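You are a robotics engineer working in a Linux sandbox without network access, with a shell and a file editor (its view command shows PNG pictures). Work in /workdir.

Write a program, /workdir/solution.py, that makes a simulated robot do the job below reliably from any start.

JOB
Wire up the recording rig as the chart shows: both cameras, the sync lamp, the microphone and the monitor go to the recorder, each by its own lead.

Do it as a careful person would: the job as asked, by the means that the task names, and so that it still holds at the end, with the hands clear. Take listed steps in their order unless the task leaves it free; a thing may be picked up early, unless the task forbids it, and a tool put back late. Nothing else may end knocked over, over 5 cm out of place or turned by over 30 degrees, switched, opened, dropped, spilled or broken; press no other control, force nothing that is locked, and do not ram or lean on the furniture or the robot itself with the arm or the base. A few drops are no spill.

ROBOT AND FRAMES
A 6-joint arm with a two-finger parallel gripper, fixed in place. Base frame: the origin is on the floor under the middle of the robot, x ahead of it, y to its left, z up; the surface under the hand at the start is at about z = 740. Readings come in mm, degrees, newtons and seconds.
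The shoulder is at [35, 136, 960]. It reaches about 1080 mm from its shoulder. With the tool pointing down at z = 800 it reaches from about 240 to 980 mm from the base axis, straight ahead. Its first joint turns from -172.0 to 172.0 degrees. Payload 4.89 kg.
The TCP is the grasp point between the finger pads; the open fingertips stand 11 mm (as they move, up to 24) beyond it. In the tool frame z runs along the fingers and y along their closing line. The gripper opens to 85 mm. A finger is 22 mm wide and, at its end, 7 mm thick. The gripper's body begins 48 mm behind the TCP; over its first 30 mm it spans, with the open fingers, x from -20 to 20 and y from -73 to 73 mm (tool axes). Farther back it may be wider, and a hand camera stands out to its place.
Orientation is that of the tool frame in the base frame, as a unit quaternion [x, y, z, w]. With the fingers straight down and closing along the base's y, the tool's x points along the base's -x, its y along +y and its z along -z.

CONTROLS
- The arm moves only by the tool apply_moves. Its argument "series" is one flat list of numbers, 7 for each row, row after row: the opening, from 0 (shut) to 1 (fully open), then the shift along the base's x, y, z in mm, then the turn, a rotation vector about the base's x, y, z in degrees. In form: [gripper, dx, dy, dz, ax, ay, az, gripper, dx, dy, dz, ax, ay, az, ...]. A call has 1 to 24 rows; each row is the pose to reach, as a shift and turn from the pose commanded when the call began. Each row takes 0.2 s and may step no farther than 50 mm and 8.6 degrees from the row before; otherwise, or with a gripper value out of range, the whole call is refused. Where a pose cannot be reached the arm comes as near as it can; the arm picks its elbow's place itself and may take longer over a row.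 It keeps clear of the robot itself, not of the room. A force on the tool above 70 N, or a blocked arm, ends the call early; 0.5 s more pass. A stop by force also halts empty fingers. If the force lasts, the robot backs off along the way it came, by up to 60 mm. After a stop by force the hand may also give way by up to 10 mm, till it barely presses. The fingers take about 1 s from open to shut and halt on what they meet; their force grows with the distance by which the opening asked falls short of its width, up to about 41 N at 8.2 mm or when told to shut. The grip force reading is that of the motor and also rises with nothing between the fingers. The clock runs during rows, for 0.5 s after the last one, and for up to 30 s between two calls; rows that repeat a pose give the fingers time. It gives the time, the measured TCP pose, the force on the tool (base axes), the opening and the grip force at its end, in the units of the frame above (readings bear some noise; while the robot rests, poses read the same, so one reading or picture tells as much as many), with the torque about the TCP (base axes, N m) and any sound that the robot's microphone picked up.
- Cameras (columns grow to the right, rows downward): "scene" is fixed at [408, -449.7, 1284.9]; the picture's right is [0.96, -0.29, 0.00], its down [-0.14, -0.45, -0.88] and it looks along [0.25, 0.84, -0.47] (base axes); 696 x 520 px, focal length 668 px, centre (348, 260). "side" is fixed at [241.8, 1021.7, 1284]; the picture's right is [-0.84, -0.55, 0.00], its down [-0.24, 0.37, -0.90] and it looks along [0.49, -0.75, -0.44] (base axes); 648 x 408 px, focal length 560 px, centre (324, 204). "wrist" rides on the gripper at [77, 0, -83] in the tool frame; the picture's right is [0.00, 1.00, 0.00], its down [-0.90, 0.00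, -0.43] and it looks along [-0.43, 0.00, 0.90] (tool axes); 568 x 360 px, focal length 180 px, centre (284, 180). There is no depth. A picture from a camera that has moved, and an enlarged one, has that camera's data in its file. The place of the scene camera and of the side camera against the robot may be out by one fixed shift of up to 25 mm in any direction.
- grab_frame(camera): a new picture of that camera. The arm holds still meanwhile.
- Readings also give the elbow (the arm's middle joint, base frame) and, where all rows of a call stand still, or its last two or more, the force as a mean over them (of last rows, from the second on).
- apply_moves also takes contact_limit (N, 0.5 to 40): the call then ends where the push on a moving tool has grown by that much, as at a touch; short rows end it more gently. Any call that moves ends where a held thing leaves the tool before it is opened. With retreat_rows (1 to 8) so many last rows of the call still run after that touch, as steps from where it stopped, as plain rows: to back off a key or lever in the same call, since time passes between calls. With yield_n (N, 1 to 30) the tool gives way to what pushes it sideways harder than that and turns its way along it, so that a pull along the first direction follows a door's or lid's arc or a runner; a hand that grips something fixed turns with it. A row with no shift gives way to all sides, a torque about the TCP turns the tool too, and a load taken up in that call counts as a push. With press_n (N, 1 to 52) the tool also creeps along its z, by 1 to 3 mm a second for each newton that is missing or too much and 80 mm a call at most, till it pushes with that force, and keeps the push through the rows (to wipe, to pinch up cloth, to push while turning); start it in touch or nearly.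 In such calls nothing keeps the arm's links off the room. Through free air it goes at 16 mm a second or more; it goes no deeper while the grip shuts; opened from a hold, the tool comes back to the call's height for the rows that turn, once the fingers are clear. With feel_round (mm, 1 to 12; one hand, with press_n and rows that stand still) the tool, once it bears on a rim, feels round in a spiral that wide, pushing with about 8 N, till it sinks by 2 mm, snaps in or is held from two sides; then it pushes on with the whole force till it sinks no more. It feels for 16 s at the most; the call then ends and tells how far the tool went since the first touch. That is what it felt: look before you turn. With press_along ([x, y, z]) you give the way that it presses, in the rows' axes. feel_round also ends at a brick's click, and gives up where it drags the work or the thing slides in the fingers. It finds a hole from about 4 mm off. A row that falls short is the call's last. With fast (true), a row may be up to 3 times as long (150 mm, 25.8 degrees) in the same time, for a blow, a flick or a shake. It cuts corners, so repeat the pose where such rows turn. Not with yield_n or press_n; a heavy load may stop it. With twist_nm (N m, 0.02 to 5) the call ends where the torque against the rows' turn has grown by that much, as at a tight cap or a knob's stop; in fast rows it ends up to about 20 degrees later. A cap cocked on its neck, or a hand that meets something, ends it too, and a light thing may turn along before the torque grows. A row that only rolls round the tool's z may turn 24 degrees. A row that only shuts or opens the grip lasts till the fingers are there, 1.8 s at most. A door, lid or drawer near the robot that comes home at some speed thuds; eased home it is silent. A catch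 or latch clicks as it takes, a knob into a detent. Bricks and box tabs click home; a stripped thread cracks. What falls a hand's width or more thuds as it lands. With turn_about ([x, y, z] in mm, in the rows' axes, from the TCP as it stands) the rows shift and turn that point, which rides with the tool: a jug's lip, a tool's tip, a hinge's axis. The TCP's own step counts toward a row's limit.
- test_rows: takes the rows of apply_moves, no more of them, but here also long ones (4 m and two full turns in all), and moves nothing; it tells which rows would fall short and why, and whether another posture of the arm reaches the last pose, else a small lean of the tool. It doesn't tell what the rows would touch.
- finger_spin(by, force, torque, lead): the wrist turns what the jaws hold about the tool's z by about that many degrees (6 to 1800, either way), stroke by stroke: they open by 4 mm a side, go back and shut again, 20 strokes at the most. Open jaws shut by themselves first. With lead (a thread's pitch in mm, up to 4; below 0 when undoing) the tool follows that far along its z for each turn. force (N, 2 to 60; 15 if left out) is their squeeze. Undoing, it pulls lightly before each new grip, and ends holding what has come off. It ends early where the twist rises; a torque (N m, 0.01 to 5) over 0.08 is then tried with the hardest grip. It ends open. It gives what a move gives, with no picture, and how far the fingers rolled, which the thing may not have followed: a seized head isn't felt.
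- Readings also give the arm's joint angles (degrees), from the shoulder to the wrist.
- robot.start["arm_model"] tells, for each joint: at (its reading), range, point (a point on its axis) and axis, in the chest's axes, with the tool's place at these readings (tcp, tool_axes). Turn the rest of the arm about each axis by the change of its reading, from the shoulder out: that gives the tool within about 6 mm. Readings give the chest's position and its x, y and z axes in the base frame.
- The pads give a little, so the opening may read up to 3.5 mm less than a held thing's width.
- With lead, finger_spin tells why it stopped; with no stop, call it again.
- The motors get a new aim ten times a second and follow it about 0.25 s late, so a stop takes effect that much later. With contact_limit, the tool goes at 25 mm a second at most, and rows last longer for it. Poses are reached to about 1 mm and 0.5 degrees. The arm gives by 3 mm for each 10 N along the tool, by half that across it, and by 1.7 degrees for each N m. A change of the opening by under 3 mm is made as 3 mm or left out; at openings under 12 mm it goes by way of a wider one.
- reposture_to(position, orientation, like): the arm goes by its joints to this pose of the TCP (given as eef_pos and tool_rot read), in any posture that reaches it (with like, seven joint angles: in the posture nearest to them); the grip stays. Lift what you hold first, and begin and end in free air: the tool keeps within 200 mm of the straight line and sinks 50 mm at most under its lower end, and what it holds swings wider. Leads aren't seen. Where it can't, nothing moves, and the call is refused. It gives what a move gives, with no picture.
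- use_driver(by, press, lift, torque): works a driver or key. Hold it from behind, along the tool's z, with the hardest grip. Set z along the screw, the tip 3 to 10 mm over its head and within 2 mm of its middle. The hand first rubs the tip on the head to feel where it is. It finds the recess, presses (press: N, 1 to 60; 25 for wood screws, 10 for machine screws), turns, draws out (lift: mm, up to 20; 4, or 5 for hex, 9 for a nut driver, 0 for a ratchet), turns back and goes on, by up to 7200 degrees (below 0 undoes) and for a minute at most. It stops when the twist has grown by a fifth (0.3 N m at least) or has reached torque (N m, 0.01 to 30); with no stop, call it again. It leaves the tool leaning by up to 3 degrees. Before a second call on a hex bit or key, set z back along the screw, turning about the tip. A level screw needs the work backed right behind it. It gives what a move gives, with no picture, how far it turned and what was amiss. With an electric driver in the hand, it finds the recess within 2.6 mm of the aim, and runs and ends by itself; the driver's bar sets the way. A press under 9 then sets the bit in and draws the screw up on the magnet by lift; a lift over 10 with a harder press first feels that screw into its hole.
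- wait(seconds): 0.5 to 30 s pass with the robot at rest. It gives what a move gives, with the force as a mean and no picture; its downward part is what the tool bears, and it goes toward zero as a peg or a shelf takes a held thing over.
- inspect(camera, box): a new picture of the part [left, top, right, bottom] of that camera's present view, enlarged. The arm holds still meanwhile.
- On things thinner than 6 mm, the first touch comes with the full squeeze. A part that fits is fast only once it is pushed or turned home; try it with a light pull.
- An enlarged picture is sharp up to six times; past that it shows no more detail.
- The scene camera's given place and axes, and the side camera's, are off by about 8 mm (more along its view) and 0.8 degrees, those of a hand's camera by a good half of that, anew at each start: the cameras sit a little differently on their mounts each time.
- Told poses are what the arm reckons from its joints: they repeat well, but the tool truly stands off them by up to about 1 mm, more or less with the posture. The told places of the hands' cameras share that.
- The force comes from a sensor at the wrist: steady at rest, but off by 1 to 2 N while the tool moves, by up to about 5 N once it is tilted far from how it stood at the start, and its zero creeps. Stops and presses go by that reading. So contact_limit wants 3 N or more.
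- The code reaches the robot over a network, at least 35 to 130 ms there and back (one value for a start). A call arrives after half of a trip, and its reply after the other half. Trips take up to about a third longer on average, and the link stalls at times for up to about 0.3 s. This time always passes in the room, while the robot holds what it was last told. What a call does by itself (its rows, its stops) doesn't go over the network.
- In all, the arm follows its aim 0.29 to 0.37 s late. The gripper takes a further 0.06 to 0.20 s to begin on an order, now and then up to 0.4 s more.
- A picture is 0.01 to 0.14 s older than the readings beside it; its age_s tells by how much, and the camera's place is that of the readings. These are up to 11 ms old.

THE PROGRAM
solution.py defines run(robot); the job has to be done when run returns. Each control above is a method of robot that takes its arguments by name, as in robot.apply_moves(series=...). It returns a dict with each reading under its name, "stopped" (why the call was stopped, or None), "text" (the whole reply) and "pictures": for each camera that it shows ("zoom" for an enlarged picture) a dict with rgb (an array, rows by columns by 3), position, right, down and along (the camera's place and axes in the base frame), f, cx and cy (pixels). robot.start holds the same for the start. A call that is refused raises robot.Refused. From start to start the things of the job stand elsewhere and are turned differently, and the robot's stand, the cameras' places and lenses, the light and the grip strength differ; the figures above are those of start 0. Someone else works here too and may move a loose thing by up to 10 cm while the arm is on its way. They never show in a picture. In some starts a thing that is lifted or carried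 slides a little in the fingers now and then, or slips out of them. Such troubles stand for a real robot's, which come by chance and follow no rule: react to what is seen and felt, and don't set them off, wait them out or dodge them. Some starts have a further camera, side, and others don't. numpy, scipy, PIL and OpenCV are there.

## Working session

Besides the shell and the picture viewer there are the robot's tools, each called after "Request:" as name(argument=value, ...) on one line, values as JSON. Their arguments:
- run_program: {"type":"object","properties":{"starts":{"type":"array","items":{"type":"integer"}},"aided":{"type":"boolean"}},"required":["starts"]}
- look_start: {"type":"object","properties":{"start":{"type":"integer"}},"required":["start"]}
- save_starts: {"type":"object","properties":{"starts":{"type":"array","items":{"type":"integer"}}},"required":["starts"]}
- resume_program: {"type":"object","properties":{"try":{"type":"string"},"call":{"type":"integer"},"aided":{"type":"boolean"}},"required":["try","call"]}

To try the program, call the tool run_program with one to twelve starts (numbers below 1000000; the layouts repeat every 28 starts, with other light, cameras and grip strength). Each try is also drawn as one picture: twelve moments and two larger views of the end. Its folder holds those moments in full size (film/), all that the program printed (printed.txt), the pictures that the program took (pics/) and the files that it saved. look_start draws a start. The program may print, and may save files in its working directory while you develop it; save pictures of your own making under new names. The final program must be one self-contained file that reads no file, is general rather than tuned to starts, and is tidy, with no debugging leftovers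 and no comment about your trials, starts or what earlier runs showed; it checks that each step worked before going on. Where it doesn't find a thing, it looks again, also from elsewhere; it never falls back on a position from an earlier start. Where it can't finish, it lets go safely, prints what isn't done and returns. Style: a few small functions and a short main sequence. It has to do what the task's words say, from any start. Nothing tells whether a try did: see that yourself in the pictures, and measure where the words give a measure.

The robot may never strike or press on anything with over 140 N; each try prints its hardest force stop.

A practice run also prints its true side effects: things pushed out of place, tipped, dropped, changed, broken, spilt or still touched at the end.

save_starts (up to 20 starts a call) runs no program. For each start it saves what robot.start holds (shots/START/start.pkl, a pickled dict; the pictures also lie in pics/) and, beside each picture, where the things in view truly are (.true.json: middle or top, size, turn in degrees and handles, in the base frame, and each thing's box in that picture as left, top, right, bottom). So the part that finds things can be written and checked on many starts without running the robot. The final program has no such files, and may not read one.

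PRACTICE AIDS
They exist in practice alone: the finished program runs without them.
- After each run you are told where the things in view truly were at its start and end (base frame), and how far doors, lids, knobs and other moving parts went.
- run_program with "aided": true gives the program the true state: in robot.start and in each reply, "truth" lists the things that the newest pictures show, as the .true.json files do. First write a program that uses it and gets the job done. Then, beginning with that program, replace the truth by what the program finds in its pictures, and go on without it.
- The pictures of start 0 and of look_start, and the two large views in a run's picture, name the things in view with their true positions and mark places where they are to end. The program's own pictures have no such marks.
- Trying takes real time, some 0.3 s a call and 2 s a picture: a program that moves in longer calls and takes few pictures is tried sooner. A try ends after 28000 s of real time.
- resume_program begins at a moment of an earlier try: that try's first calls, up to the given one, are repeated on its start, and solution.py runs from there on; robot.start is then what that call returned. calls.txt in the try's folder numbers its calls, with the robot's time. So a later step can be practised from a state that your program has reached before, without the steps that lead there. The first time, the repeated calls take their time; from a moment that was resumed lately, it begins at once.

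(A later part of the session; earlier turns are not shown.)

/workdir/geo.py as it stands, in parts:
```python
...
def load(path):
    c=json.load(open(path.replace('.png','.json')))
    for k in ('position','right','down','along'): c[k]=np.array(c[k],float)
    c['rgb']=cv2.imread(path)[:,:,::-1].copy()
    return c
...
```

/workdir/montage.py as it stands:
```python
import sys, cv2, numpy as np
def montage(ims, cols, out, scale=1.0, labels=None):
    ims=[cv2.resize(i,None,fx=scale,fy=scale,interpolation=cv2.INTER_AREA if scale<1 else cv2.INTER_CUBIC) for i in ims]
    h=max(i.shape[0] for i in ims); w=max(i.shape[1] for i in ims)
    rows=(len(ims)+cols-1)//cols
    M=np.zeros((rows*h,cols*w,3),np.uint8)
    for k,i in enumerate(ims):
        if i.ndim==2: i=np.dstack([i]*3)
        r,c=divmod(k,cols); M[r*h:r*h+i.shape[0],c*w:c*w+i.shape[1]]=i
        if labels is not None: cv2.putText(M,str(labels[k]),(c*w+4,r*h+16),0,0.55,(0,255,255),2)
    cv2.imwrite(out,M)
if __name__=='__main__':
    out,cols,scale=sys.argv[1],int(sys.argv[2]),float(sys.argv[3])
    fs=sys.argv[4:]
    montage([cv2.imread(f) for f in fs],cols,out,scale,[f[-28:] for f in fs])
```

```bash
cd /workdir && cat src/3_rig.py src/4_see.py
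```

```text
class Rig:
    """The row of devices. Its frame runs out from their faces, to the left along them, and up from the table."""

    def __init__(self, middle, heading):
        self.heading, self.origin = heading, np.append(middle[:2], TABLE)
        self.axes = np.array([level(heading + 180), level(heading + 90), UP])
        self.sockets = {name: self.point(0, left, SOCKET_HEIGHT) for name, (left, _) in SOCKETS.items()}
        self.filled = set()

    def point(self, out, left, height):
        return self.origin + np.array([out, left, height]) @ self.axes

    def local(self, points):
        return (points - self.origin) @ self.axes.T

    def room_for(self, pose, margin=4.0):
        """Whether the hand, at this pose, is clear of the devices, the chart and the plugs that are in."""
        lattice = np.stack(np.meshgrid(*[np.linspace(-1, 1, 7)] * 3), -1).reshape(-1, 3)
        points = np.vstack([middle + lattice * half for middle, half in HAND_BOXES])
        out, left, height = self.local(pose.place + pose.turn.apply(points)).T
        plugs = [(SOCKETS[name][0], 10, 55, 50) for name in self.filled]
        return not any(np.any((abs(left - middle) < half + margin) & (out < front + margin) & (height < top + margin))
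                       for middle, half, front, top in BLOCKS + plugs)


def plate_picture(kind, width, height, step):
    a, _, b = np.abs(grid(np.zeros(3), level(0), UP, width, height, step)).transpose(2, 0, 1)
    hole = KINDS[kind].hole
    outside = np.hypot(a, b) - hole[0] / 2 if len(hole) == 1 else np.maximum(a - hole[0] / 2, b - hole[1] / 2)
    inside = np.minimum(PLATE[0] / 2 - a, PLATE[1] / 2 - b)
    return np.clip(np.minimum(outside, inside) / step + 0.5, 0, 1).astype(np.float32)


def match_recorder(view):
    """The best match of the recorder's six socket plates: its score, their middle and the rig's heading."""
    grey = cv2.GaussianBlur(np.log(view.rgb.mean(2).astype(np.float32) + 20), (0, 0), 0.8)
    model = np.hstack([plate_picture(kind, 44, 32, 2) for _, kind in RECORDER.values()])
    best = (-1, None, None)
    for heading in np.arange(-12, 12.1, 1.5):
        right = level(heading - 90)
        for distance in np.arange(120, 640, 4):
            middle = np.append(view.place[:2], TABLE + SOCKET_HEIGHT) + distance * level(heading)
            strip = view.sample(grey, grid(middle, right, UP, 900, 32, 2))
            fit = cv2.matchTemplate(strip, model, cv2.TM_CCOEFF_NORMED)[0]
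            if fit.max() > best[0]:
                best = (fit.max(), middle + right * (2 * fit.argmax() + model.shape[1] - 451), heading)
    return best


def match_hole(view, guess, heading, kind, reach, step=0.2):
    """The pixel of a socket's hole, within reach of the guess, or None."""
    right = level(heading - 90)
    patch = view.sample(view.rgb.mean(2).astype(np.float32), grid(guess, right, UP, 25 + 2 * reach, 19 + 2 * reach, step))
    fit = cv2.matchTemplate(patch, plate_picture(kind, 25, 19, step), cv2.TM_CCOEFF_NORMED)
    i, j = np.unravel_index(fit.argmax(), fit.shape)
    if fit[i, j] < 0.7 or not (0 < i < fit.shape[0] - 1 and 0 < j < fit.shape[1] - 1):
        return None
    return view.pixel(guess + step * ((j - (fit.shape[1] - 1) / 2) * right - (i - (fit.shape[0] - 1) / 2) * UP))


def calibrate(hand, middle, heading):
    """Fits the camera's mount and the recorder's pose to views of its sockets from all sides."""
    views = []
    for swing, lean, roll, distance in [(0, 20, 0, 330), (-30, 20, 0, 220), (0, 20, 20, 220), (0, 5, 0, 220),
                                        (0, 20, -20, 220), (30, 20, 0, 220), (0, 40, 0, 220)]:
        hand.go(*aimed_at(middle, attitude(heading + swing, lean, roll), distance))
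        views.append(hand.look(middle, 2))

    def socket(x, name):
        return x[6:9] + level(x[9] + 90) * RECORDER[name][0]

    def misfit(x):
        return np.append([view.correct(x).pixel(socket(x, name)) - pixel for view, name, pixel in seen], x[:3] / 30)

    x = np.r_[np.zeros(6), middle, heading]
    for reach in (9, 2, 2):
        seen = [(view, name, match_hole(view.correct(x), socket(x, name), x[9], kind, reach))
                for view in views for name, (_, kind) in RECORDER.items()]
        seen = [hole for hole in seen if hole[2] is not None]
        if len(seen) < 12:
            raise Failed("the recorder's sockets are not seen clearly")
        x = least_squares(misfit, x, loss='soft_l1').x
    hand.mount = x[:6]
    return Rig(x[6:9], x[9])


def find_rig(hand):
    for station in [(450, 330, 1020), (400, 480, 1020), (400, 180, 1020), (500, 330, 1060)]:
        try:
            hand.travel(station, attitude(0, 25))
            score, middle, heading = match_recorder(hand.look(np.add(station, (270, 0, -240)), 2))
            if score > 0.5:
                return calibrate(hand, middle, heading)
        except Failed:
            continue
    raise Failed('the recorder was not found')


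def measure_socket(hand, rig, name):
    """Looks at a socket from two sides and puts it where the lines of sight cross."""
    guess, sights = rig.sockets[name], []
    inward = -np.sign(SOCKETS[name][0])
    for lean, aside, distance in [(30, 0, 190), (30, 70, 190), (40, 35, 230), (20, 110, 230), (30, 160, 260)]:
        place, turn = aimed_at(guess + aside * inward * rig.axes[1], attitude(rig.heading, lean), distance)
        if reachable(Pose(place, turn)) and hand.move(place, turn):
            view = hand.look(guess, 6)
            pixel = match_hole(view, guess, rig.heading, SOCKETS[name][1], 7)
            if pixel is not None:
                sights.append((view.place, view.ray(pixel)))
        if len(sights) == 2:
            across = [np.eye(3) - np.outer(ray, ray) / (ray @ ray) for _, ray in sights]
            return np.linalg.solve(sum(across), sum(a @ place for a, (place, _) in zip(across, sights)))
    raise Failed(f'the socket {name} was not found')


def colours(view):
    """Each pixel's hue, and its brightness against the table's."""
    rgb = cv2.GaussianBlur(view.rgb.astype(np.float32), (0, 0), 0.7) + 2
    r, g, b = rgb.transpose(2, 0, 1)
    green = (g > 1.12 * r) & (g > 1.03 * b) & (g > 70)
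    rgb *= TABLE_GREEN / (np.median(rgb[green], axis=0) if green.sum() > 2000 else TABLE_GREEN)
    hue = np.log(rgb[..., ::2] / rgb[..., 1:2])
    return hue / np.maximum(np.linalg.norm(hue, axis=2, keepdims=True), 1), rgb.max(2) / TABLE_GREEN[1]


def masks(view):
    """For the table and for each lead's colour, the pixels that show it."""
    hue, bright = colours(view)
    nearest = np.argmin([np.linalg.norm(hue - h, axis=2) for h in HUES.values()], axis=0)
    return {name: ((nearest == k) & (bright > (0.8 if name == 'white' else 0.25))).astype(np.float32)
            for k, name in enumerate(HUES)}


def overhead(rig, camera, lean):
    """A pose within reach that has the camera at this place, or as little nearer to the robot as need be."""
    turn = attitude(rig.heading, lean)
    poses = (Pose(camera - turn.apply(CAMERA) - pull * level(heading_of(camera)), turn) for pull in range(0, 500, 15))
    return next(pose for pose in poses if reachable(pose) and rig.room_for(pose))


class Survey:
    """A map of the table in front of the rig, a cell to the mm."""

    def __init__(self, hand, rig):
        self.rig, self.cells = rig, grid(rig.point(200, 0, 5), rig.axes[1], -rig.axes[0], 1160, 400, 1)
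        self.maps = {name: np.zeros(self.cells.shape[:2], bool) for name in HUES}
        lefts = rig.local(self.cells)[..., 1]
        stations = [(-290, lefts < -140), (10, abs(lefts - 10) <= 150), (310, lefts > 160)]
        for left, part in stations[::-1 if rig.local(hand.pose.place)[1] > 0 else 1]:
            hand.travel(*overhead(rig, rig.point(190, left, 390), -5))
            view = hand.look(rig.point(150, left, 0), 1.8)
            for name, mask in masks(view).items():
                self.maps[name] |= part & (view.sample(mask, self.cells) > 0.5)
        green = cv2.morphologyEx(self.maps['table'].astype(np.uint8), cv2.MORPH_OPEN, np.ones((15, 15)))
        self.top = cv2.fillConvexPoly(np.zeros_like(green), cv2.convexHull(cv2.findNonZero(green)), 1) > 0

    def distances(self, place):
        return np.linalg.norm(self.cells[..., :2] - place[:2], axis=2)

    def from_anchor(self, lead):
        """Each cell's distance from the end of the lead that is plugged in, if one is."""
        ends = [self.distances(self.rig.sockets[name]) for name in (lead.device, lead.socket) if name in self.rig.filled]
        return ends[0] if ends else np.full(self.top.shape, 300.0)

    def plugs(self, lead):
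        """Where plugs of this lead seem to lie, the clearest first."""
        mask = (self.maps[lead.colour] & self.top & (self.from_anchor(lead) > 50)).astype(np.float32)
        offsets = self.cells[:71, :71] - self.cells[35, 35]
        half, nose = KINDS[lead.kind].width / 2, KINDS[lead.kind].nose
        scores = []
        for heading in range(0, 360, 8):
            x, y = offsets @ level(heading), abs(offsets @ level(heading + 90))
            body, tail = (abs(x) < 13) & (y < half - 1), (abs(x + 22) < 7) & (y < 2)
            around = ((abs(x) < 14) & (abs(y - half - 5) < 2) | (abs(x + 22) < 4) & (abs(y - 8) < 2.5)
                      | (abs(x - 19 - nose) < 3) & (y < 6))
            kernel = body / body.sum() + 0.3 * tail / tail.sum() - around / around.sum()
            scores.append(cv2.filter2D(mask, -1, kernel.astype(np.float32), borderType=cv2.BORDER_CONSTANT))
        best, headings, found = np.max(scores, 0), 8 * np.argmax(scores, 0), []
        while best.max() > 0.7 and len(found) < 3:
            i, j = np.unravel_index(best.argmax(), best.shape)
            place = self.cells[i, j] + BODY / 2 * level(headings[i, j])
            found.append(Pose(np.append(place[:2], TABLE + THICK / 2), facing(headings[i, j])))
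            for back in (0, 15, 30):
                best[self.distances(self.cells[i, j] - back * level(headings[i, j])) < 16] = 0
        return found

    def free_spot(self, lead, near):
        """A place on the table, within the lead's reach, with room for the hand round a plug."""
        clear, edge = (cv2.distanceTransform(np.pad(mask[1:-1, 1:-1], 1).astype(np.uint8), cv2.DIST_L2, 3)
                       for mask in (self.top & self.maps['table'], self.top))
        out = self.rig.local(self.cells)[..., 0]
        score = (np.minimum(clear, 45) - 0.1 * self.distances(near) - np.maximum(130 - out, 0)
                 - np.maximum(70 - edge, 0) - np.maximum(self.from_anchor(lead) - 350, 0))
        return self.cells.reshape(-1, 3)[score.argmax()] * [1, 1, 0] + TABLE * UP

    def handles(self, lead, cost):
        """Places where the lead's cord lies free for the fingers, with its heading there, by rising cost."""
        own = self.maps[lead.colour] & self.top
        offsets = self.cells[:45, :45] - self.cells[22, 22]
        own_near, table_near = np.pad(own, 22), np.pad(self.maps['table'], 22)
        spots = np.argwhere(own & (self.from_anchor(lead) > 150))[::5]
        for i, j in sorted(spots, key=lambda spot: cost[tuple(spot)]):
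            cord = offsets[own_near[i:i + 45, j:j + 45] & (np.linalg.norm(offsets, axis=2) < 12)]
            if len(cord) > 50:
                middle, heading = cord.mean(0), heading_of(np.linalg.eigh(np.cov(cord.T))[1][:, -1])
                x, y = abs((offsets - middle) @ level(heading)), abs((offsets - middle) @ level(heading + 90))
                if table_near[i:i + 45, j:j + 45][(x < 12) & (y > 4.5) & (y < 16)].mean() > 0.97:
                    yield self.cells[i, j] + middle, heading


def plug_parts(kind):
    """Points whose hulls are the plug's body and its strain relief."""
    ring = np.array([level(a)[[2, 0, 1]] for a in range(0, 360, 10)])
    back = -level(0)
    relief = np.vstack([BODY * back + 4 * ring, (BODY + RELIEF) * back + 2.6 * ring])
    if len(KINDS[kind].hole) == 1:
        return np.vstack([THICK / 2 * ring, (BODY - 1.2) * back + THICK / 2 * ring, BODY * back + 5.3 * ring]), relief
    signs = np.stack(np.meshgrid(*[(-1, 1)] * 3), -1).reshape(-1, 1, 3)
    rounding = np.array([(1, 0, 0), (0, 1, 0), (0, 0, 1), (.7, .7, 0), (.7, 0, .7), (0, .7, .7), (.58, .58, .58)])
    corners = signs * (np.array([BODY, KINDS[kind].width, THICK]) / 2 - 1.5 + 1.5 * rounding)
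    return corners.reshape(-1, 3) + BODY / 2 * back, relief


def outline(view, part, pose):
    """Points on the silhouette of a part, in the plug's frame, and their outward normals in the picture."""
    pixels = view.pixel(pose.place + pose.turn.apply(part))
    hull = cv2.convexHull(pixels.astype(np.float32), returnPoints=False).ravel()
    hull = np.append(hull, hull[0])
    sides = np.diff(pixels[hull], axis=0)
    lengths = np.linalg.norm(sides, axis=1)
    at = np.interp(np.arange(0, lengths.sum(), 4), np.append(0, lengths.cumsum()), np.arange(len(hull)))
    k, share = at.astype(int), at[:, None] % 1
    return part[hull[k]] * (1 - share) + part[hull[k + 1]] * share, sides[k] @ [[0, -1], [1, 0]] / lengths[k, None]


def likeness(view, colour):
    """How much each pixel looks like a lead of this colour; for white, its brightness counts too."""
    hue, bright = colours(view)
    own = np.linalg.norm(hue - HUES[colour], axis=2)
    other = np.min([np.linalg.norm(hue - h, axis=2) for name, h in HUES.items() if name != colour], axis=0)
    like = np.clip((other / (other + own) - 0.25) / 0.45, 0, 1)
    if colour == 'white':
        return (0.7 * like * np.clip((bright - 0.3) / 0.35, 0, 1) + np.log(1 + 2 * bright)).astype(np.float32)
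    return (like * np.clip((bright - 0.08) / 0.15, 0, 1)).astype(np.float32)


def edges(view, image, lead, pose, reach):
    """Seeks the plug's edge across its expected outline: model points, normals, pixels found, and their strength."""
    points, normals = map(np.vstack, zip(*[outline(view, part, pose) for part in plug_parts(lead.kind)]))
    if lead.colour == 'white':
        beside_nose = (points[:, 0] < -2) | (abs(points[:, 1]) > 7.5)
        points, normals = points[beside_nose], normals[beside_nose]
    scale = view.f / np.linalg.norm(pose.place - view.place)
    steps = np.arange(-round(reach * scale) - 5, round(reach * scale) + 6)
    pixels = view.pixel(pose.place + pose.turn.apply(points))
    profile = read_pixels(image, pixels[:, None] + steps[:, None] * normals[:, None])
    fall = cv2.filter2D(profile, -1, np.array([[.1, .2, .3, .4, 0, -.4, -.3, -.2, -.1]]))[:, 4:-4]
    nearest = (fall * np.exp(-0.5 * (steps[4:-4] / steps[-5]) ** 2)).argmax(1)
    return points, normals, pixels + steps[4:-4][nearest, None] * normals, np.clip(fall.max(1) / 0.4, 0, 1) ** 2


def fit_plug(views, lead, guess, doubt):
    """Fits the plug's outline to the views. doubt: by how many mm and degrees the guess may be off, in its own axes.

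    Gives the pose, and the share of the outline that was found in the worst view."""
    images = [likeness(view, lead.colour) for view in views]

    def moved(x):
        return join(guess, Pose(x[:3], Rot.from_rotvec(x[3:], degrees=True)))

    def gaps(x):
        place, turn = moved(x)
        return [np.sum((view.pixel(place + turn.apply(points)) - pixels) * normals, 1) * strength
                for view, (points, normals, pixels, strength) in zip(views, found)]

    x = np.zeros(6)
    for reach in (6, 5, 3, 2, 1, 1):
        found = [edges(view, image, lead, moved(x), reach) for view, image in zip(views, images)]
        x = least_squares(lambda x: np.concatenate([*gaps(x), 8 * x / doubt]), x, loss='soft_l1', f_scale=reach).x
    return moved(x), min(np.mean((f[3] > 0.4) & (abs(gap) < 2.5)) for f, gap in zip(found, gaps(x)))
```

```bash
cd /workdir && cat src/5_do.py src/dev_tools.py src/none.py
```

```text
def along(pose, distance):
    return pose.place + pose.turn.apply([distance, 0, 0])


def flat(pose):
    return Pose(pose.place, facing(heading_of(pose.turn.apply(level(0)))))


def grasp_of(lean, back=6.0):
    """The tool in the frame of a plug: the fingers this far behind its shoulder, their tips just above its underside."""
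    s, c = np.sin(np.radians(lean)), np.cos(np.radians(lean))
    return Pose(np.array([-8 * c - 21.3 * s - back, 0, 21.3 * c + 8 * s + 4 - THICK / 2]), attitude(0, lean))


def seated(rig, name, skew=0.0):
    """The pose of a plug that is home in this socket, yawed and rolled by skew about the middle of its nose."""
    turn = facing(rig.heading + skew, skew)
    return Pose(rig.sockets[name] + 8 * level(rig.heading) - turn.apply([8, 0, 0]), turn)


def least_skew(rig, name, grasp):
    """By how many degrees a plug has to be held askew for the arm to reach this socket; None if it can't."""
    return next((skew for skew in range(9) if reachable(join(seated(rig, name, skew), grasp), 5 - skew)), None)


def choose_grasp(rig, plug, names):
    """The grasp and the socket for a plug: with room for the hand here, and the straightest way in there."""
    grasps = [grasp_of(lean) for lean in (30, 35, 26, 40, 44, 48)]
    grasps = [g for g in grasps if reachable(join(flat(plug), g)) and rig.room_for(join(flat(plug), g))]
    for name in names:
        options = [g for g in grasps if least_skew(rig, name, g) is not None]
        if options:
            return max(options, key=lambda g: min(stretch(join(seated(rig, name), g))[0], 20)), name
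    return None, None


def look_at_plug(hand, rig, lead, guess):
    """Measures a plug from above. Gives the view and the plug's pose, which is None where no plug lies."""
    middle = along(guess, -BODY / 2)
    hand.opening = 85
    hand.travel(*overhead(rig, middle + 270 * UP + 85 * rig.axes[0], 0))
    view = hand.look(middle, 6)
    plug, share = fit_lying([view], lead, guess, 20)
    log('  look', round(share, 2), ps(plug))
    return view, plug if share > 0.42 else None


def fit_lying(views, lead, guess, doubt):
    """Fits a plug that lies on the table, flat or on its side."""
    rolls = (0, 90) if len(KINDS[lead.kind].hole) == 2 else (0,)
    heights = TABLE + np.array([THICK, KINDS[lead.kind].width]) / 2
    guesses = [Pose(np.append(guess.place[:2], z), flat(guess).turn * facing(0, roll)) for roll, z in zip(rolls, heights)]
    freedom = [[doubt, doubt, 3 * len(views) - 2, 3, 4, 2 * doubt], [doubt, 3 * len(views) - 2, doubt, 3, 2 * doubt, 4]]
    return max((fit_plug(views, lead, g, f) for g, f in zip(guesses, freedom)), key=lambda fit: fit[1])


def clutter(view, lead, plug):
    """How many square mm of other things lie on the plug or where the fingers go."""
    seen = masks(view)
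    body = cv2.convexHull(view.pixel(plug.place + plug.turn.apply(plug_parts(lead.kind)[0])).astype(np.int32))
    own = cv2.fillConvexPoly(np.zeros_like(seen['table']), body, 1)
    fine = np.maximum(seen['table'], seen[lead.colour] * cv2.dilate(own, np.ones((9, 9))))
    fine = cv2.morphologyEx(fine, cv2.MORPH_CLOSE, np.ones((7, 7)))
    x, y, _ = flat(plug).turn.as_matrix().T
    zone = grid(along(plug, -15) - 2 * UP, x, y, 22, KINDS[lead.kind].width + 22, 1)
    return np.sum(view.sample(fine, zone) < 0.5)


def pick_up(hand, lead, above, plug, grasp):
    """Takes a plug off the table. Gives its pose in the tool's frame."""
    width = KINDS[lead.kind].width
    hand.opening = width + 9
    tool = join(flat(plug), grasp)
    hand.travel(tool.place + 35 * UP, tool.turn)
    plug, share = fit_lying([above, hand.look(along(plug, -BODY / 2), 5)], lead, plug, 10)
    log('  refit', round(share, 2), ps(plug))
    if share < 0.4:
        raise Failed('the plug is no longer where it was')
    middle = Pose(along(plug, -20), flat(plug).turn)
    tool = join(Pose(along(middle, 20), middle.turn), grasp)
    hand.settle(Pose(tool.place + 18 * UP, tool.turn))
    hand.move(*tool, contact_limit=5)
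    short = hand.pose.place[2] - tool.place[2]
    if short > 3.5:
        raise Blocked('something lies under the fingers')
    hand.grip(0)
    log('  grip', round(short, 1), hand.reply['grip_width'], hand.reply['grasp_force'])
    if width > THICK and abs(hand.reply['grip_width'] - THICK) < 1:
        topple(hand, middle)
    if abs(hand.reply['grip_width'] - width) > 1.2:
        raise Blocked('the fingers did not close on the plug alone')
    held = join(inverse(hand.pose), Pose(plug.place, middle.turn))
    return Pose(held.place * [1, 0, 1], attitude(0, angles(hand.pose)[1]).inv())


def topple(hand, plug):
    raise Blocked('the plug lay on its side')


def carry(hand, rig, held, name):
    """Brings the held plug in front of its socket, stopping where its cord catches."""
    tool, here = join(seated(rig, name), inverse(held)), hand.pose.place
    out, left, _ = rig.local(here + 0.15 * (tool.place - here))
    hand.go(here + 30 * UP, contact_limit=6)
    hand.go(rig.point(max(out, 150), left, 120), contact_limit=6)
    hand.go(tool.place + 110 * rig.axes[0] + 60 * UP, tool.turn, contact_limit=6)
    hand.go(tool.place + 40 * rig.axes[0] + 40 * UP, tool.turn, contact_limit=6)


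def see_held(hand, lead, held):
    """Measures how the plug sits in the fingers now."""
    guess = join(hand.pose, held)
    plug, share = fit_plug([hand.look(along(guess, -BODY / 2), 4.5)], lead, guess, [1.5, 1, 1.5, 1, 6, 1])
    log('  held', round(share, 2), ps(join(inverse(guess), plug)), hand.reply['grip_width'])
    if share < 0.3 or abs(hand.reply['grip_width'] - KINDS[lead.kind].width) > 1.5:
        raise Failed('the plug is not in the fingers')
    return join(inverse(hand.pose), plug)


def push(hand, ahead, home, nose, limit):
    """Pushes on in short steps, giving way to the sides, until the plug snaps in, bears on the plate or sticks.

    Then eases off, and tells whether the nose is in the socket."""
    hand.nudge(0 * ahead)
    zero, aside, trace = hand.force, np.zeros(3), []
    for _ in range(30):
        moved = hand.nudge(1.5 * ahead + np.clip(aside / 8, -0.6, 0.6))
        gap, force = (home - hand.pose.place) @ ahead, (zero - hand.force) @ ahead
        inside, snapped = gap < (nose + 3) / 2, 'snap' in hand.reply['text']
        aside = hand.force - zero + force * ahead
        if force > 2: trace.append('%.1f:%.0f(%.0f)%s' % (gap, force, np.linalg.norm(aside), 'S' * snapped))
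        if snapped or not moved or gap < -5 or force > (limit if inside else 11):
            break
    log('  push', ' '.join(trace), '' if moved else 'SHORT')
    hand.nudge(-force / 2.8 * ahead + np.clip(aside / 8, -1, 1))
    return inside or snapped


def let_go(hand, rig, lead):
    hand.grip(KINDS[lead.kind].width + 10)
    hand.go(hand.pose.place + 25 * UP + 15 * rig.axes[0])


def see_gap(hand, rig, lead, name):
    """By how many mm the plug in this socket stands off from home; None where there is none."""
    home = seated(rig, name)
    view = hand.look(along(home, -BODY / 2), 5)
    fits = [fit_plug([view], lead, Pose(along(home, -gap), home.turn), [20, 1.5, 0.5, 1, 2, 3]) for gap in (0, 7)]
    plug, share = max(fits, key=lambda fit: fit[1])
    off = join(inverse(home), plug).place
    log('  seen', name, round(share, 2), off)
    return -off[0] if share > 0.35 and abs(off[1]) < 4 else None


def push_home(hand, rig, lead, name, gap):
    """Presses a plug that stands off right in, with the fingers behind its body."""
    place, turn = grasp_of(40, BODY + 2)
    tools = (join(Pose(rig.sockets[name], facing(rig.heading, roll)), Pose(place - 5 * UP, turn)) for roll in range(0, 40, 4))
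    home = next(tool for tool in tools if reachable(tool, 15))
    start = home.place + gap * rig.axes[0]
    hand.opening = 20
    hand.go(start + 30 * UP, home.turn)
    hand.go(start, home.turn, contact_limit=5)
    hand.grip(0)
    push(hand, -rig.axes[0], home.place + 4 * -rig.axes[0], 99, 32)
    let_go(hand, rig, lead)


def make_fast(hand, rig, lead, name):
    """Checks by sight that the plug is home, and presses it in if it is not."""
    for attempt in range(3):
        gap = see_gap(hand, rig, lead, name)
        if gap is None or gap < 1.5 or attempt == 2:
            break
        push_home(hand, rig, lead, name, gap)
    (rig.filled.discard if gap is None else rig.filled.add)(name)
    return gap is not None and gap < 1.5


def plug_in(hand, rig, lead, held, name):
    ahead, nose = -rig.axes[0], KINDS[lead.kind].nose
    skew = least_skew(rig, name, inverse(held))
    if skew is None:
        raise Failed(f'{name} is out of reach')
    for left, up in [(0, 0), (0, 1.8), (0, -1.8), (1.5, 0), (-1.5, 0), (0, 3.5), (0, -3.5)]:
        tool = join(seated(rig, name, skew), inverse(held))
        hand.go(tool.place - (nose + 20) * ahead, tool.turn, contact_limit=8)
        held = see_held(hand, lead, held)
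        tool = join(seated(rig, name, skew), inverse(held))
        hand.settle(Pose(tool.place - (nose + 3) * ahead + left * rig.axes[1] + up * UP, tool.turn))
        if push(hand, ahead, tool.place, nose, 15 if skew > 3 else 23):
            let_go(hand, rig, lead)
            return make_fast(hand, rig, lead, name)
        hand.nudge(-10 * ahead, 3)
    raise Failed(f'the plug does not enter {name}')


def lay_down(hand, spot, turn=None):
    """Lets go of whatever the fingers hold, on the table at this spot if its cord reaches that far."""
    here = hand.pose.place
    if hand.opening == 0 and hand.reply['grip_width'] > 1 and here[2] > TABLE + 40:
        hand.move([*spot[:2], max(here[2], TABLE + 90)], turn, contact_limit=5)
        hand.move([*hand.pose.place[:2], TABLE + FINGERTIP + 3], contact_limit=4)
    hand.grip(min(hand.reply['grip_width'] + 10, 85))
    hand.move(hand.pose.place + 50 * UP)


def fetch(hand, rig, survey, lead, plug):
    """Draws a plug that can't be taken where it is, or isn't in sight, into the open by its cord."""
    if plug is None:
        cost = -survey.from_anchor(lead) - rig.local(survey.cells)[..., 0] / 10
    else:
        cost = survey.distances(along(plug, -80))
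    for spot, heading in survey.handles(lead, cost):
        tools = [Pose(np.append(spot[:2], TABLE + FINGERTIP), attitude(h, 0)) for h in (heading, heading + 180)]
        tools = [tool for tool in tools if reachable(tool) and rig.room_for(tool)]
        if tools:
            break
    else:
        raise Failed(f'the {lead.colour} lead is not to be got at')
    tool = min(tools, key=lambda tool: abs(angles(tool)[0]))
    log('  fetch at', rig.local(spot), heading)
    hand.opening = 16
    hand.travel(tool.place + 20 * UP, tool.turn)
    hand.move(tool.place - 2 * UP, tool.turn, contact_limit=4)
    hand.nudge(0.5 * UP)
    if not 1 < hand.grip(0) < 9:
        raise Failed('the cord is not in the fingers')
    goal, spin = survey.free_spot(lead, spot if plug is None else plug.place), 0
    if plug is None:
        hand.go(tool.place + 0.3 * (goal - tool.place) + 170 * UP, contact_limit=5)
    else:
        away = level(heading) * np.sign(level(heading) @ (spot - plug.place))
        drawn = Pose(tool.place + 8 * UP + 60 * away + 20 * rig.axes[0], tool.turn)
        if reachable(drawn) and rig.room_for(drawn):
            hand.go(drawn.place, contact_limit=5)
        hand.go(hand.pose.place + 50 * UP + 25 * rig.axes[0], contact_limit=5)
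        spin = np.clip(-0.5 * heading_of(plug.turn.apply(level(0))), -60, 60)
        goal = goal + facing(spin).apply(spot - along(plug, -BODY / 2))
    lay_down(hand, goal, facing(spin) * tool.turn)


def advance(hand, rig, survey, lead, names, tried):
    """Plugs in one end of the lead, or else moves the lead so that this can be done."""
    lying = []
    for guess in survey.plugs(lead):
        above, plug = look_at_plug(hand, rig, lead, guess)
        if plug is None:
            continue
        lying.append(plug)
        grasp, name = choose_grasp(rig, plug, names)
        log('  clutter', clutter(above, lead, plug), 'lean', grasp and round(angles(grasp)[1]), name)
        if grasp and clutter(above, lead, plug) < 25 and all(np.linalg.norm(plug.place - p) > 8 for p in tried):
            try:
                held = pick_up(hand, lead, above, plug, grasp)
            except Blocked:
                tried.append(plug.place)
                raise
            carry(hand, rig, held, name)
            return plug_in(hand, rig, lead, held, name)
        if len(lying) == len(names):
            break
    fetch(hand, rig, survey, lead, max(lying, key=lambda plug: rig.local(plug.place)[0], default=None))


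def wire(hand, rig, lead):
    tried = []
    for _ in range(8):
        names = [name for name in (lead.device, lead.socket) if name not in rig.filled]
        if not names:
            return
        hand.opening = 85
        survey = Survey(hand, rig)
        log(lead.colour, names, 't', hand.reply['t']); dump(survey)
        try:
            advance(hand, rig, survey, lead, names, tried)
        except Failed as trouble:
            log('  FAILED', trouble, hand.reply['stopped'], rig.local(hand.pose.place))
            lay_down(hand, survey.free_spot(lead, hand.pose.place))


def check(hand, rig):
    """Looks at every socket. Gives those that don't hold their plug."""
    loose = []
    ends = sorted(((name, lead) for lead in CHART for name in (lead.device, lead.socket)), key=lambda end: -SOCKETS[end[0]][0])
    hand.opening = 85
    for k, (name, lead) in enumerate(ends):
        poses = (aimed_at(rig.sockets[name] - aside * rig.axes[1], attitude(rig.heading, 28), 210) for aside in range(0, 300, 20))
        (hand.go if k else hand.travel)(*next(pose for pose in poses if reachable(pose)))
        if not make_fast(hand, rig, lead, name):
            loose.append(name)
    return loose


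def run(robot):
    hand = Hand(robot)
    rig = find_rig(hand)
    for name in sorted(SOCKETS, key=SOCKETS.get):
        rig.sockets[name] = measure_socket(hand, rig, name)
    for _ in range(2):
        for lead in CHART:
            wire(hand, rig, lead)
        loose = check(hand, rig)
        if not loose:
            break
    hand.travel(rig.point(300, -100, 330), attitude(0, 10))
    print('not done:', loose)
import pickle
np.set_printoptions(suppress=True, linewidth=200, precision=1)
LOG = open('log.txt', 'w')
def log(*a): print(*a, file=LOG, flush=True)
SH = {'blue': 12.5, 'yellow': 12.5, 'orange': 14, 'red': 12, 'white': 14.5}
def true_plugs(things, colour):
    return [Pose(np.array(t['centre']) + level(t['yaw'] + 90) * SH[colour] + 0.5 * UP, facing(t['yaw'] + 90)) for t in things if t['name'] == colour + ' plug']
def ps(p): return '%s %s' % (p.place.round(1), p.turn.as_euler('ZYX', degrees=True).round(1))
COL = {'table': (110, 150, 110), 'white': (255, 255, 255), 'blue': (255, 80, 0), 'orange': (0, 140, 255), 'red': (0, 0, 220), 'yellow': (0, 240, 240)}
NS = [0]
def dump(s):
    im = np.zeros((*s.top.shape, 3), np.uint8)
    for n, m in s.maps.items(): im[m] = COL[n]
    im[~s.top] //= 3
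    cv2.imwrite('map%02d.png' % NS[0], im[:, ::-1]); NS[0] += 1
```

```bash
cd /workdir && ls runs runs/014* | head -60; cat off.py lg.sh; ls shots/0 shots/0/pics; python3 -c "
import json; d=json.load(open('shots/0/pics/'+[f for f in __import__('os').listdir('shots/0/pics') if 'scene.true' in f][0])); print(json.dumps(d)[:3000])"
```

```text
runs:
003_start0
004_start0
005_start0
005_start1
005_start12
005_start13
005_start18
005_start23
005_start24
005_start4
006_start25
007_start25
008_start25
009_start25
010_start25
011_start16
011_start25
011_start4
012_start1
012_start25
013_start1
014_start0
014_start1
014_start25

runs/014_start0:
cal.pkl
calls.txt
film
film.png
log.txt
map00.png
map01.png
map02.png
map03.png
map04.png
map05.png
map06.png
map07.png
map08.png
map09.png
map10.png
map11.png
map12.png
map13.png
map14.png
map15.png
map16.png
map17.png
map18.png
map19.png
map20.png
map21.png
map22.png
map23.png
map24.png
map25.png
map26.png
map27.png
import glob,sys,json,os,pickle,builtins
builtins.log=lambda *a:None
from lib import *
from montage import montage
import geo
np.set_printoptions(suppress=True, linewidth=200, precision=1)
def ps(p): return '%s %s' % (p.place.round(1), p.turn.as_euler('ZYX', degrees=True).round(1))
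builtins.ps=ps
L={l.colour:l for l in CHART}
def allzooms(run):
    return sorted(glob.glob(run+'/pics/*zoom.png'),key=lambda f:int(f.split('/')[-1].split('_')[0]))
def zooms(run,z): return [f for f in allzooms(run) if abs(json.load(open(f[:-3]+'json'))['f']/180-z)<0.1]
class Fake:
    def __init__(s,run): s.Z=allzooms(run); s.mount=np.zeros(6)
    def go(s,*a,**k): return True
    travel=move=go
    def look(s,*a): return View(geo.load(s.Z.pop(0)),s.mount)
def setup(run):
    f=run+'/cal.pkl'
    if not os.path.exists(f):
        h=Fake(run); rig=find_rig(h); pickle.dump((h.mount,rig.origin,rig.heading),open(f,'wb'))
    m,o,hd=pickle.load(open(f,'rb')); return m,Rig(o,hd)
def tool_of(v):
    R=Rot.from_matrix(np.column_stack([[0,1,0],[-0.903,0,-0.43],[-0.43,0,0.903]]))
    return join(v.told,inverse(Pose(CAMERA,R)))
def draw(v,lead,p,like=False):
    im=v.rgb[:,:,::-1].copy()
    if like: im=cv2.cvtColor(np.clip(likeness(v,lead.colour)*150,0,255).astype(np.uint8),cv2.COLOR_GRAY2BGR)
    for part in plug_parts(lead.kind):
        pts,n=outline(v,part,p)
        for q in v.pixel(p.place+p.turn.apply(pts)): cv2.circle(im,(int(q[0]),int(q[1])),1,(255,0,255),-1)
    return im
# lg.sh run from to
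sed -e 's/  */ /g; s/\[ /[/g; s/stopped in row [0-9]*: the force on the tool changed.*tool got/GUARD/; s/the hand was stopped on its way/stopped/' runs/$1/log.txt | sed -n "$2,$3p" | cut -c1-${4:-170}
shots/0:
pics
start.pkl

shots/0/pics:
000_scene.json
000_scene.png
000_scene.true.json
000_side.json
000_side.png
000_side.true.json
000_wrist.json
000_wrist.png
000_wrist.true.json
{"time_s": 0.0, "things": [{"name": "blue lead", "centre": [724.0, 35.0, 743.0], "corners": [[723.0, 160.0, 746.0], [694.0, -70.0, 742.0], [719.0, -74.0, 742.0], [763.0, 154.0, 746.0]], "top_z": 746.0, "box": [431, 374, 526, 520]}, {"name": "blue plug", "centre": [727.0, 183.0, 746.0], "size": [16.0, 13.0, 51.0], "yaw": -9.0, "tilt": 90, "foot_top_z": [740.0, 753.0], "box": [419, 352, 437, 379]}, {"name": "blue plug", "centre": [767.0, 177.0, 746.0], "size": [16.0, 13.0, 51.0], "yaw": -9.0, "tilt": 90, "foot_top_z": [740.0, 753.0], "box": [448, 350, 467, 377]}, {"name": "orange lead", "centre": [552.0, 484.0, 743.0], "corners": [[541.0, 591.0, 742.0], [512.0, 586.0, 742.0], [557.0, 359.0, 746.0], [597.0, 367.0, 746.0]], "top_z": 746.0, "box": [221, 249, 298, 315]}, {"name": "orange plug", "centre": [562.0, 337.0, 746.0], "size": [13.0, 13.0, 48.0], "yaw": -168.0, "tilt": 90, "foot_top_z": [740.0, 753.0], "box": [272, 313, 288, 332]}, {"name": "orange plug", "centre": [601.0, 346.0, 746.0], "size": [13.0, 13.0, 48.0], "yaw": -168.0, "tilt": 90, "foot_top_z": [740.0, 753.0], "box": [297, 306, 313, 324]}, {"name": "red lead", "centre": [690.0, 143.0, 743.0], "corners": [[674.0, 253.0, 746.0], [661.0, 37.0, 742.0], [693.0, 35.0, 742.0], [709.0, 272.0, 746.0]], "top_z": 746.0, "box": [373, 331, 456, 461]}, {"name": "red plug", "centre": [662.0, 274.0, 746.0], "size": [13.0, 13.0, 52.0], "yaw": 29.0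, "tilt": 90, "foot_top_z": [740.0, 753.0], "box": [346, 328, 374, 345]}, {"name": "red plug", "centre": [697.0, 293.0, 746.0], "size": [13.0, 13.0, 52.0], "yaw": 29.0, "tilt": 90, "foot_top_z": [740.0, 753.0], "box": [366, 317, 394, 334]}, {"name": "white lead", "centre": [657.0, 560.0, 743.0], "corners": [[645.0, 665.0, 742.0], [621.0, 450.0, 746.0], [655.0, 430.0, 746.0], [680.0, 666.0, 742.0]], "top_z": 746.0, "box": [283, 222, 330, 282]}, {"name": "white plug", "centre": [610.0, 432.0, 746.0], "size": [20.0, 13.0, 47.0], "yaw": 149.0, "tilt": 90, "foot_top_z": [740.0, 753.0], "box": [289, 278, 306, 295]}, {"name": "white plug", "centre": [644.0, 412.0, 746.0], "size": [20.0, 13.0, 47.0], "yaw": 149.0, "tilt": 90, "foot_top_z": [740.0, 753.0], "box": [314, 281, 330, 298]}, {"name": "yellow lead", "centre": [711.0, 636.0, 743.0], "corners": [[717.0, 744.0, 742.0], [687.0, 742.0, 742.0], [699.0, 511.0, 746.0], [738.0, 514.0, 746.0]], "top_z": 746.0, "box": [298, 205, 359, 256]}, {"name": "yellow plug", "centre": [700.0, 488.0, 746.0], "size": [16.0, 13.0, 51.0], "yaw": -177.0, "tilt": 90, "foot_top_z": [740.0, 753.0], "box": [335, 255, 350, 272]}, {"name": "yellow plug", "centre": [740.0, 490.0, 746.0], "size": [16.0, 13.0, 51.0], "yaw": -177.0, "tilt": 90, "foot_top_z": [740.0, 753.0], "box": [357, 252, 373, 268]}]}
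```

View /workdir/start0/pics/000_scene.png

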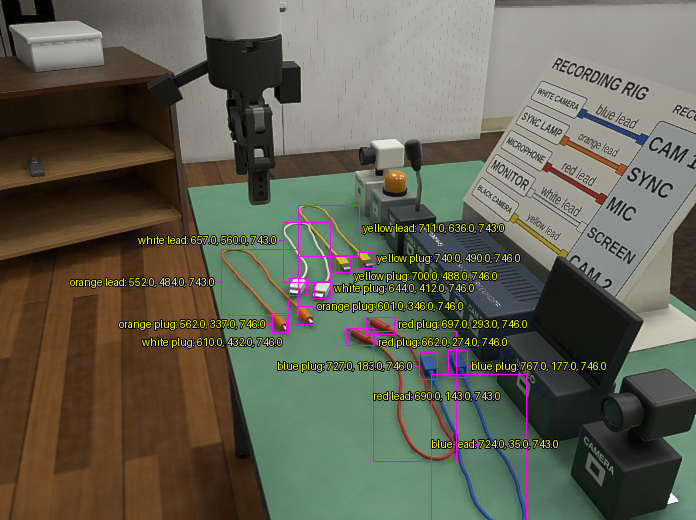

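```bash
cd /workdir && ls -lt v | head -10; cat montage.py; cat geo.py; sh lg.sh 014_start1 1 140 150
```

```text
total 3248
-rw-r--r-- 1 agent agent 2011692 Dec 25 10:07 a.png
-rw-r--r-- 1 agent agent 1309528 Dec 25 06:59 b.png
import sys, cv2, numpy as np
def montage(ims, cols, out, scale=1.0, labels=None):
    ims=[cv2.resize(i,None,fx=scale,fy=scale,interpolation=cv2.INTER_AREA if scale<1 else cv2.INTER_CUBIC) for i in ims]
    h=max(i.shape[0] for i in ims); w=max(i.shape[1] for i in ims)
    rows=(len(ims)+cols-1)//cols
    M=np.zeros((rows*h,cols*w,3),np.uint8)
    for k,i in enumerate(ims):
        if i.ndim==2: i=np.dstack([i]*3)
        r,c=divmod(k,cols); M[r*h:r*h+i.shape[0],c*w:c*w+i.shape[1]]=i
        if labels is not None: cv2.putText(M,str(labels[k]),(c*w+4,r*h+16),0,0.55,(0,255,255),2)
    cv2.imwrite(out,M)
if __name__=='__main__':
    out,cols,scale=sys.argv[1],int(sys.argv[2]),float(sys.argv[3])
    fs=sys.argv[4:]
    montage([cv2.imread(f) for f in fs],cols,out,scale,[f[-28:] for f in fs])
import numpy as np, json, cv2, pickle
def load(path):
    c=json.load(open(path.replace('.png','.json')))
    for k in ('position','right','down','along'): c[k]=np.array(c[k],float)
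    c['rgb']=cv2.imread(path)[:,:,::-1].copy()
    return c
def ray(c,u,v):
    d=c['along']+c['right']*(u-c['cx'])/c['f']+c['down']*(v-c['cy'])/c['f']
    return d/np.linalg.norm(d)
def onz(c,u,v,z):
    d=ray(c,u,v); return c['position']+d*(z-c['position'][2])/d[2]
def onx(c,u,v,x):
    d=ray(c,u,v); return c['position']+d*(x-c['position'][0])/d[0]
def proj(c,P):
    d=np.asarray(P,float)-c['position']; z=d@c['along']
    return np.stack([c['cx']+c['f']*(d@c['right'])/z,c['cy']+c['f']*(d@c['down'])/z],-1)
def tri(obs):
    A=np.zeros((3,3));b=np.zeros(3)
    for c,u,v in obs:
        d=ray(c,u,v);M=np.eye(3)-np.outer(d,d);A+=M;b+=M@c['position']
    return np.linalg.solve(A,b)
def rectify(pics, origin, ex, ey, size):
    """plane image: pixel (i,j) <-> origin + j*ex + i*ey"""
    H,W=size; out=np.zeros((H,W,3),np.uint8)
    jj,ii=np.meshgrid(np.arange(W),np.arange(H))
    P=np.array(origin,float)+jj[...,None]*np.array(ex,float)+ii[...,None]*np.array(ey,float)
    for c in pics:
        uv=(proj(c,P)-0.5).astype(np.float32); h,w=c['rgb'].shape[:2]
        ok=(uv[...,0]>-0.6)&(uv[...,0]<w-0.4)&(uv[...,1]>-0.6)&(uv[...,1]<h-0.4)&((P-c['position'])@c['along']>0)
        im=cv2.remap(c['rgb'],uv[...,0],uv[...,1],cv2.INTER_LINEAR,borderMode=cv2.BORDER_REPLICATE)
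        out[ok]=im[ok]
    return out
def save(name,rgb): cv2.imwrite(name,np.ascontiguousarray(rgb[:,:,::-1]) if rgb.ndim==3 else rgb)
white ['monitor', 'SCREEN'] t 60.5
 look 0.81 [498.7 468.8 746.5] [-94.8 0.4 -0. ]
 clutter 0 lean 30 monitor
 refit 0.68 [498.9 468.7 746.4] [-95.2 0.1 -0.2]
 grip -0.4 20.1 27.8
 held 0.47 [-0.7 -0.3 6.3] [-1.2 -12.8 0.1] 20.1
 push 8.5:3(1) 8.3:6(1) 8.2:13(3) 
 held 0.48 [0. -0.1 0.1] [-0.3 -0. -0.1] 20.1
 push 8.0:7(1) 8.0:11(1) 7.9:17(3) 
 held 0.48 [0.4 -0.3 -0.2] [-0.2 -0.1 -0. ] 20.1
 push 7.9:3(1) 7.6:9(2) 7.5:13(3) 
 held 0.48 [0. 0.1 -6.3] [-0.1 12.1 -0.1] 20.1
 push 7.4:3(1) 7.3:6(1) 7.2:13(0) 
 held 0.53 [-0.1 -0.1 3. ] [-0. -6.6 -0. ] 20.1
 push 7.5:3(1) 7.4:7(1) 7.2:13(2) 
 held 0.5 [-0.3 0.1 -2.4] [-0.1 5.9 -0.1] 20.1
 push 7.9:5(1) 7.9:9(2) 7.8:13(3) 
 held 0.46 [-0. -0.1 1.7] [-0. -3.3 -0.1] 20.1
 push 7.8:4(1) 7.7:7(2) 7.5:13(3) 
 FAILED the plug does not enter monitor None [43.1 -245.2 58.6]
white ['monitor', 'SCREEN'] t 256.8
 look 0.79 [495.2 43.5 746.5] [-31.1 0. -0. ]
 clutter 0 lean 30 monitor
 refit 0.72 [495.4 43.6 746.4] [-31.4 0.4 -0.9]
 grip 0.7 20.1 27.6
 held 0.5 [-1. -0.2 6.6] [-1. -13. 0.1] 20.1
 push 7.5:5(2) 7.3:10(2) 7.2:14(2) 
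 held 0.53 [-0.1 0.1 -6.2] [-0.1 13.5 -0.1] 20.1
 push 6.6:4(1) 6.0:6(1) 4.6:8(0) 4.0:10(1) 3.5:12(1) 0.4:9(1)S 
 seen monitor 0.36 [-8.5 -3.2 6.2]
 push 12.4:5(1) 11.8:8(0) 11.1:10(0) 11.0:14(1) 10.9:18(2) 10.4:22(2) 10.0:26(3) 9.4:29(3) 9.1:31(3) 6.1:27(3) 5.7:28(3) 5.3:34(4) 
 seen monitor 0.53 [-22.2 -2.5 9.9]
 push 25.9:3(0) 25.0:5(0) 24.5:7(1) 23.4:9(1) 22.7:11(2) 22.1:12(2) 21.0:14(3) 19.9:15(4) 18.3:15(4) 16.8:15(4) 15.0:15(4) 14.6:18(2) 14.1:22(2) 13.8:
 seen monitor 0.46 [-24. 0.1 9.9]
white ['SCREEN'] t 408.6
 look 0.8 [454. 497.2 746.6] [144.8 2.3 0.4]
 clutter 0 lean 30 SCREEN
 refit 0.68 [453.8 497.1 746.9] [144.1 3.8 -0. ]
 grip 0.5 20.1 28.1
 held 0.46 [0.3 -0.8 2.9] [-1.6 -3.1 0.2] 20.1
 push 8.2:3(1) 8.2:6(2) 8.0:12(3) 
 held 0.5 [0.6 0.1 0.3] [-0.4 -0.2 -0.1] 20.1
 push 6.8:7(3) 6.5:10(2) 6.4:13(3) 
 held 0.49 [0. -0.1 -0.2] [-0.1 -0.7 -0.2] 20.1
 push 7.4:4(1) 7.3:9(2) 7.2:13(2) 
 held 0.52 [0.2 0.1 -0. ] [-0.5 -0.4 0. ] 20.1
 push 7.5:3(1) 7.2:9(2) 7.1:13(2) 
 held 0.55 [0.1 -0.2 -0.2] [0. 0.5 -0. ] 20.1
 push 7.0:3(1) 7.1:7(1) 7.0:10(2) 6.9:15(3) 
 held 0.51 [0.1 -0.2 0.2] [0.2 1.2 -0.2] 20.1
 push 5.2:5(2) 4.7:6(1) 3.6:9(2) 3.3:11(2) 2.7:13(2) 2.4:15(2) 2.0:19(3) 1.7:21(3) 1.3:25(2) 
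 seen SCREEN 0.48 [-3.1 -0.1 0.5]
 push 6.6:4(1) 6.6:6(1) 6.3:12(2) 6.1:14(1) 5.4:17(2) 1.4:11(2)S 
 seen SCREEN 0.47 [-7.3 -3.5 2.4]
 push 10.7:3(1) 10.2:6(1) 9.7:9(2) 9.2:12(2) 8.8:15(2) 8.3:18(2) 7.7:21(2) 7.1:24(3) 6.7:27(3) 6.3:30(4) 5.9:33(4) 
 seen SCREEN 0.48 [-9.8 -3.5 3.6]
yellow ['black camera', 'CAM 2'] t 637.8
 look 0.83 [496. 417.9 746.6] [-96.9 0.8 -1. ]
 clutter 0 lean 30 black camera
 refit 0.66 [496.4 417.8 746.2] [-97.3 -0.5 -0.8]
 grip 0.3 16.0 27.3
 held 0.57 [-0.7 0. 0.3] [-0.4 -0.7 -0. ] 16.0
 push 12.0:2(0) 10.8:4(0) 9.0:3(1) 7.4:5(0) 7.1:7(0) 6.8:9(1) 6.0:12(2) 5.3:15(2) 1.7:8(1)S 
 seen black camera 0.56 [-3.3 0.1 1.9]
 push 7.6:4(1) 7.3:9(0) 7.1:14(0) 7.1:17(1) 7.0:21(1) 6.4:27(1) 6.2:31(0) 6.0:35(1) 
 seen black camera 0.52 [-2.4 -0.1 0.6]
 push 7.0:5(1) 6.9:8(0) 6.8:15(0) 6.7:19(1) 6.7:22(0) 6.2:25(1) 5.9:31(1) 5.7:35(0) 
 seen black camera 0.52 [-2.7 0. 0.8]
yellow ['CAM 2'] t 766.3
 look 0.81 [519.6 399.4 746.6] [83.6 1.2 1. ]
 clutter 0 lean 30 CAM 2
 refit 0.67 [519.6 399.4 746.2] [84.1 -0.8 -0.1]
 grip 0.6 16.0 27.6
 FAILED stopped stopped in row 2: the held thing left the tool; the commanded pose is now the measured one [145.4 36.5 105.4]
yellow ['CAM 2'] t 802.8
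 look 0.79 [512.9 384.2 748.1] [91.4 0. 104.1]
 clutter 0 lean 30 CAM 2
 refit 0.62 [513.5 384.2 746.3] [91.5 -0.8 0.3]
 grip 0.4 16.0 27.9
 held 0.6 [-0.4 0.1 0.2] [-0.1 -0.5 -0.1] 16.0
 push 10.8:4(0) 10.0:5(0) 7.6:5(1) 6.8:7(1) 6.3:10(1) 5.5:13(2) 5.2:14(2) 2.0:9(1)S 
 seen CAM 2 0.57 [-2.7 -0.1 1.4]
 push 7.9:6(0) 7.2:7(0) 7.1:12(1) 7.1:14(1) 7.0:18(0) 6.8:24(1) 6.5:26(1) 6.3:30(1) 6.1:34(2) 
 seen CAM 2 0.58 [-2.4 0. 7.6]
 push 7.2:5(1) 7.1:7(0) 7.0:11(1) 6.9:17(1) 6.8:20(1) 6.7:23(2) 6.1:28(1) 5.9:32(2) 5.8:34(1) 
 seen CAM 2 0.59 [-1.3 -0.1 7.1]
orange ['sync lamp', 'SYNC'] t 927.1
 look 0.81 [378.1 356.5 746.5] [-87.8 0.7 -0. ]
 clutter 0 lean 30 sync lamp
 refit 0.66 [378.7 356.3 746.1] [-88.3 -2.5 -0.1]
 grip 1.2 12.9 27.5
 held 0.55 [0.1 0.4 0.4] [0. -1.3 0. ] 12.9
 push 9.0:2(2) 8.6:3(2) 7.0:4(1) 6.2:7(1) 5.2:8(1) 4.7:10(1) 3.7:13(2) 3.4:14(2) -0.7:9(1)S 
 seen sync lamp 0.7 [1. 0.2 0. ]
orange ['SYNC'] t 1003.2
 look 0.83 [410.7 421.6 746.5] [-98.2 -0.1 -0. ]
 clutter 0 lean 30 SYNC
 refit 0.68 [411.2 421.6 746.3] [-98.4 -2.1 -0.1]
 grip 1.1 12.9 28.0
 held 0.55 [0.3 0.5 0.1] [-0.3 -1.4 0. ] 12.9
 push 9.2:2(1) 8.8:4(2) 7.7:6(1) 6.4:8(1) 5.5:11(1) 5.1:13(2) 1.7:10(0)S 
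 seen SYNC 0.69 [-0.5 -0.3 0.6]
red ['microphone', 'MIC'] t 1071.9
 look 0.83 [549.2 362. 746.5] [108.7 -0.1 0. ]
 clutter 0 lean 30 microphone
 refit 0.7 [549. 361.7 746.3] [108.9 -0.5 -0. ]
 grip 0.4 12.9 27.9
 held 0.53 [1.1 0.6 0.1] [0.8 -1.3 0. ] 12.9
 push 10.3:3(1) 9.5:4(1) 7.2:5(1) 6.3:3(1) 5.7:6(1) 5.1:8(2) 4.3:11(1) 3.7:13(1) -0.1:10(1)S 
 seen microphone 0.68 [0.1 0. 0. ]
red ['MIC'] t 1150.3
 look 0.78 [551.7 412.5 746.5] [-4.8 0.1 -0. ]
 clutter 64 lean 30 MIC
 fetch at [175. 104.6 5. ] 156.84508659597344
red ['MIC'] t 1193.2
 look 0.82 [533. 353.1 746.5] [-6.5 0.1 -0. ]
 clutter 0 lean 30 MIC
 refit 0.7 [533.3 353.1 746.2] [-6.8 -0.5 0.1]
 grip 0.3 12.9 26.2
 held 0.53 [0.1 0.5 -0.4] [0.4 -1. 0. ] 12.9
 push 11.7:3(2) 11.0:5(1) 8.3:3(1) 7.4:5(1) 6.9:7(1) 6.4:10(0) 5.4:13(2) 4.9:15(1) 1.2:9(0)S 
 seen MIC 0.69 [1. -0.2 0.1]
blue ['white camera', 'CAM 1'] t 1261.6
 look 0.83 [604.9 170. 746.5] [72.2 -0. -0.1]
 clutter 0 lean None None
 look 0.82 [567.1 182.3 746.5] [71.8 0. -0.1]
 clutter 114 lean 30 white camera
 fetch at [109.3 -214.9 5. ] 70.9105403413128
 FAILED the cord is not in the fingers None [108.7 -215.1 28.1]
blue ['white camera', 'CAM 1'] t 1293.2
 look 0.83 [584. 177.9 746.5] [65. 0.1 0. ]
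 clutter 205 lean 30 white camera
 look 0.82 [604.6 170.1 746.5] [72.3 0. -0.1]
 clutter 116 lean None None
 fetch at [110.3 -239.5 5. ] 69.74096403659745
blue ['white camera', 'CAM 1'] t 1340.7
 look 0.81 [610.7 166.6 746.5] [54.3 -0. -0.1]
 clutter 0 lean 30 white camera
 refit 0.69 [611.1 166.7 746.2] [54.4 -0.4 0.1]
 grip 0.2 16.0 28.4
```

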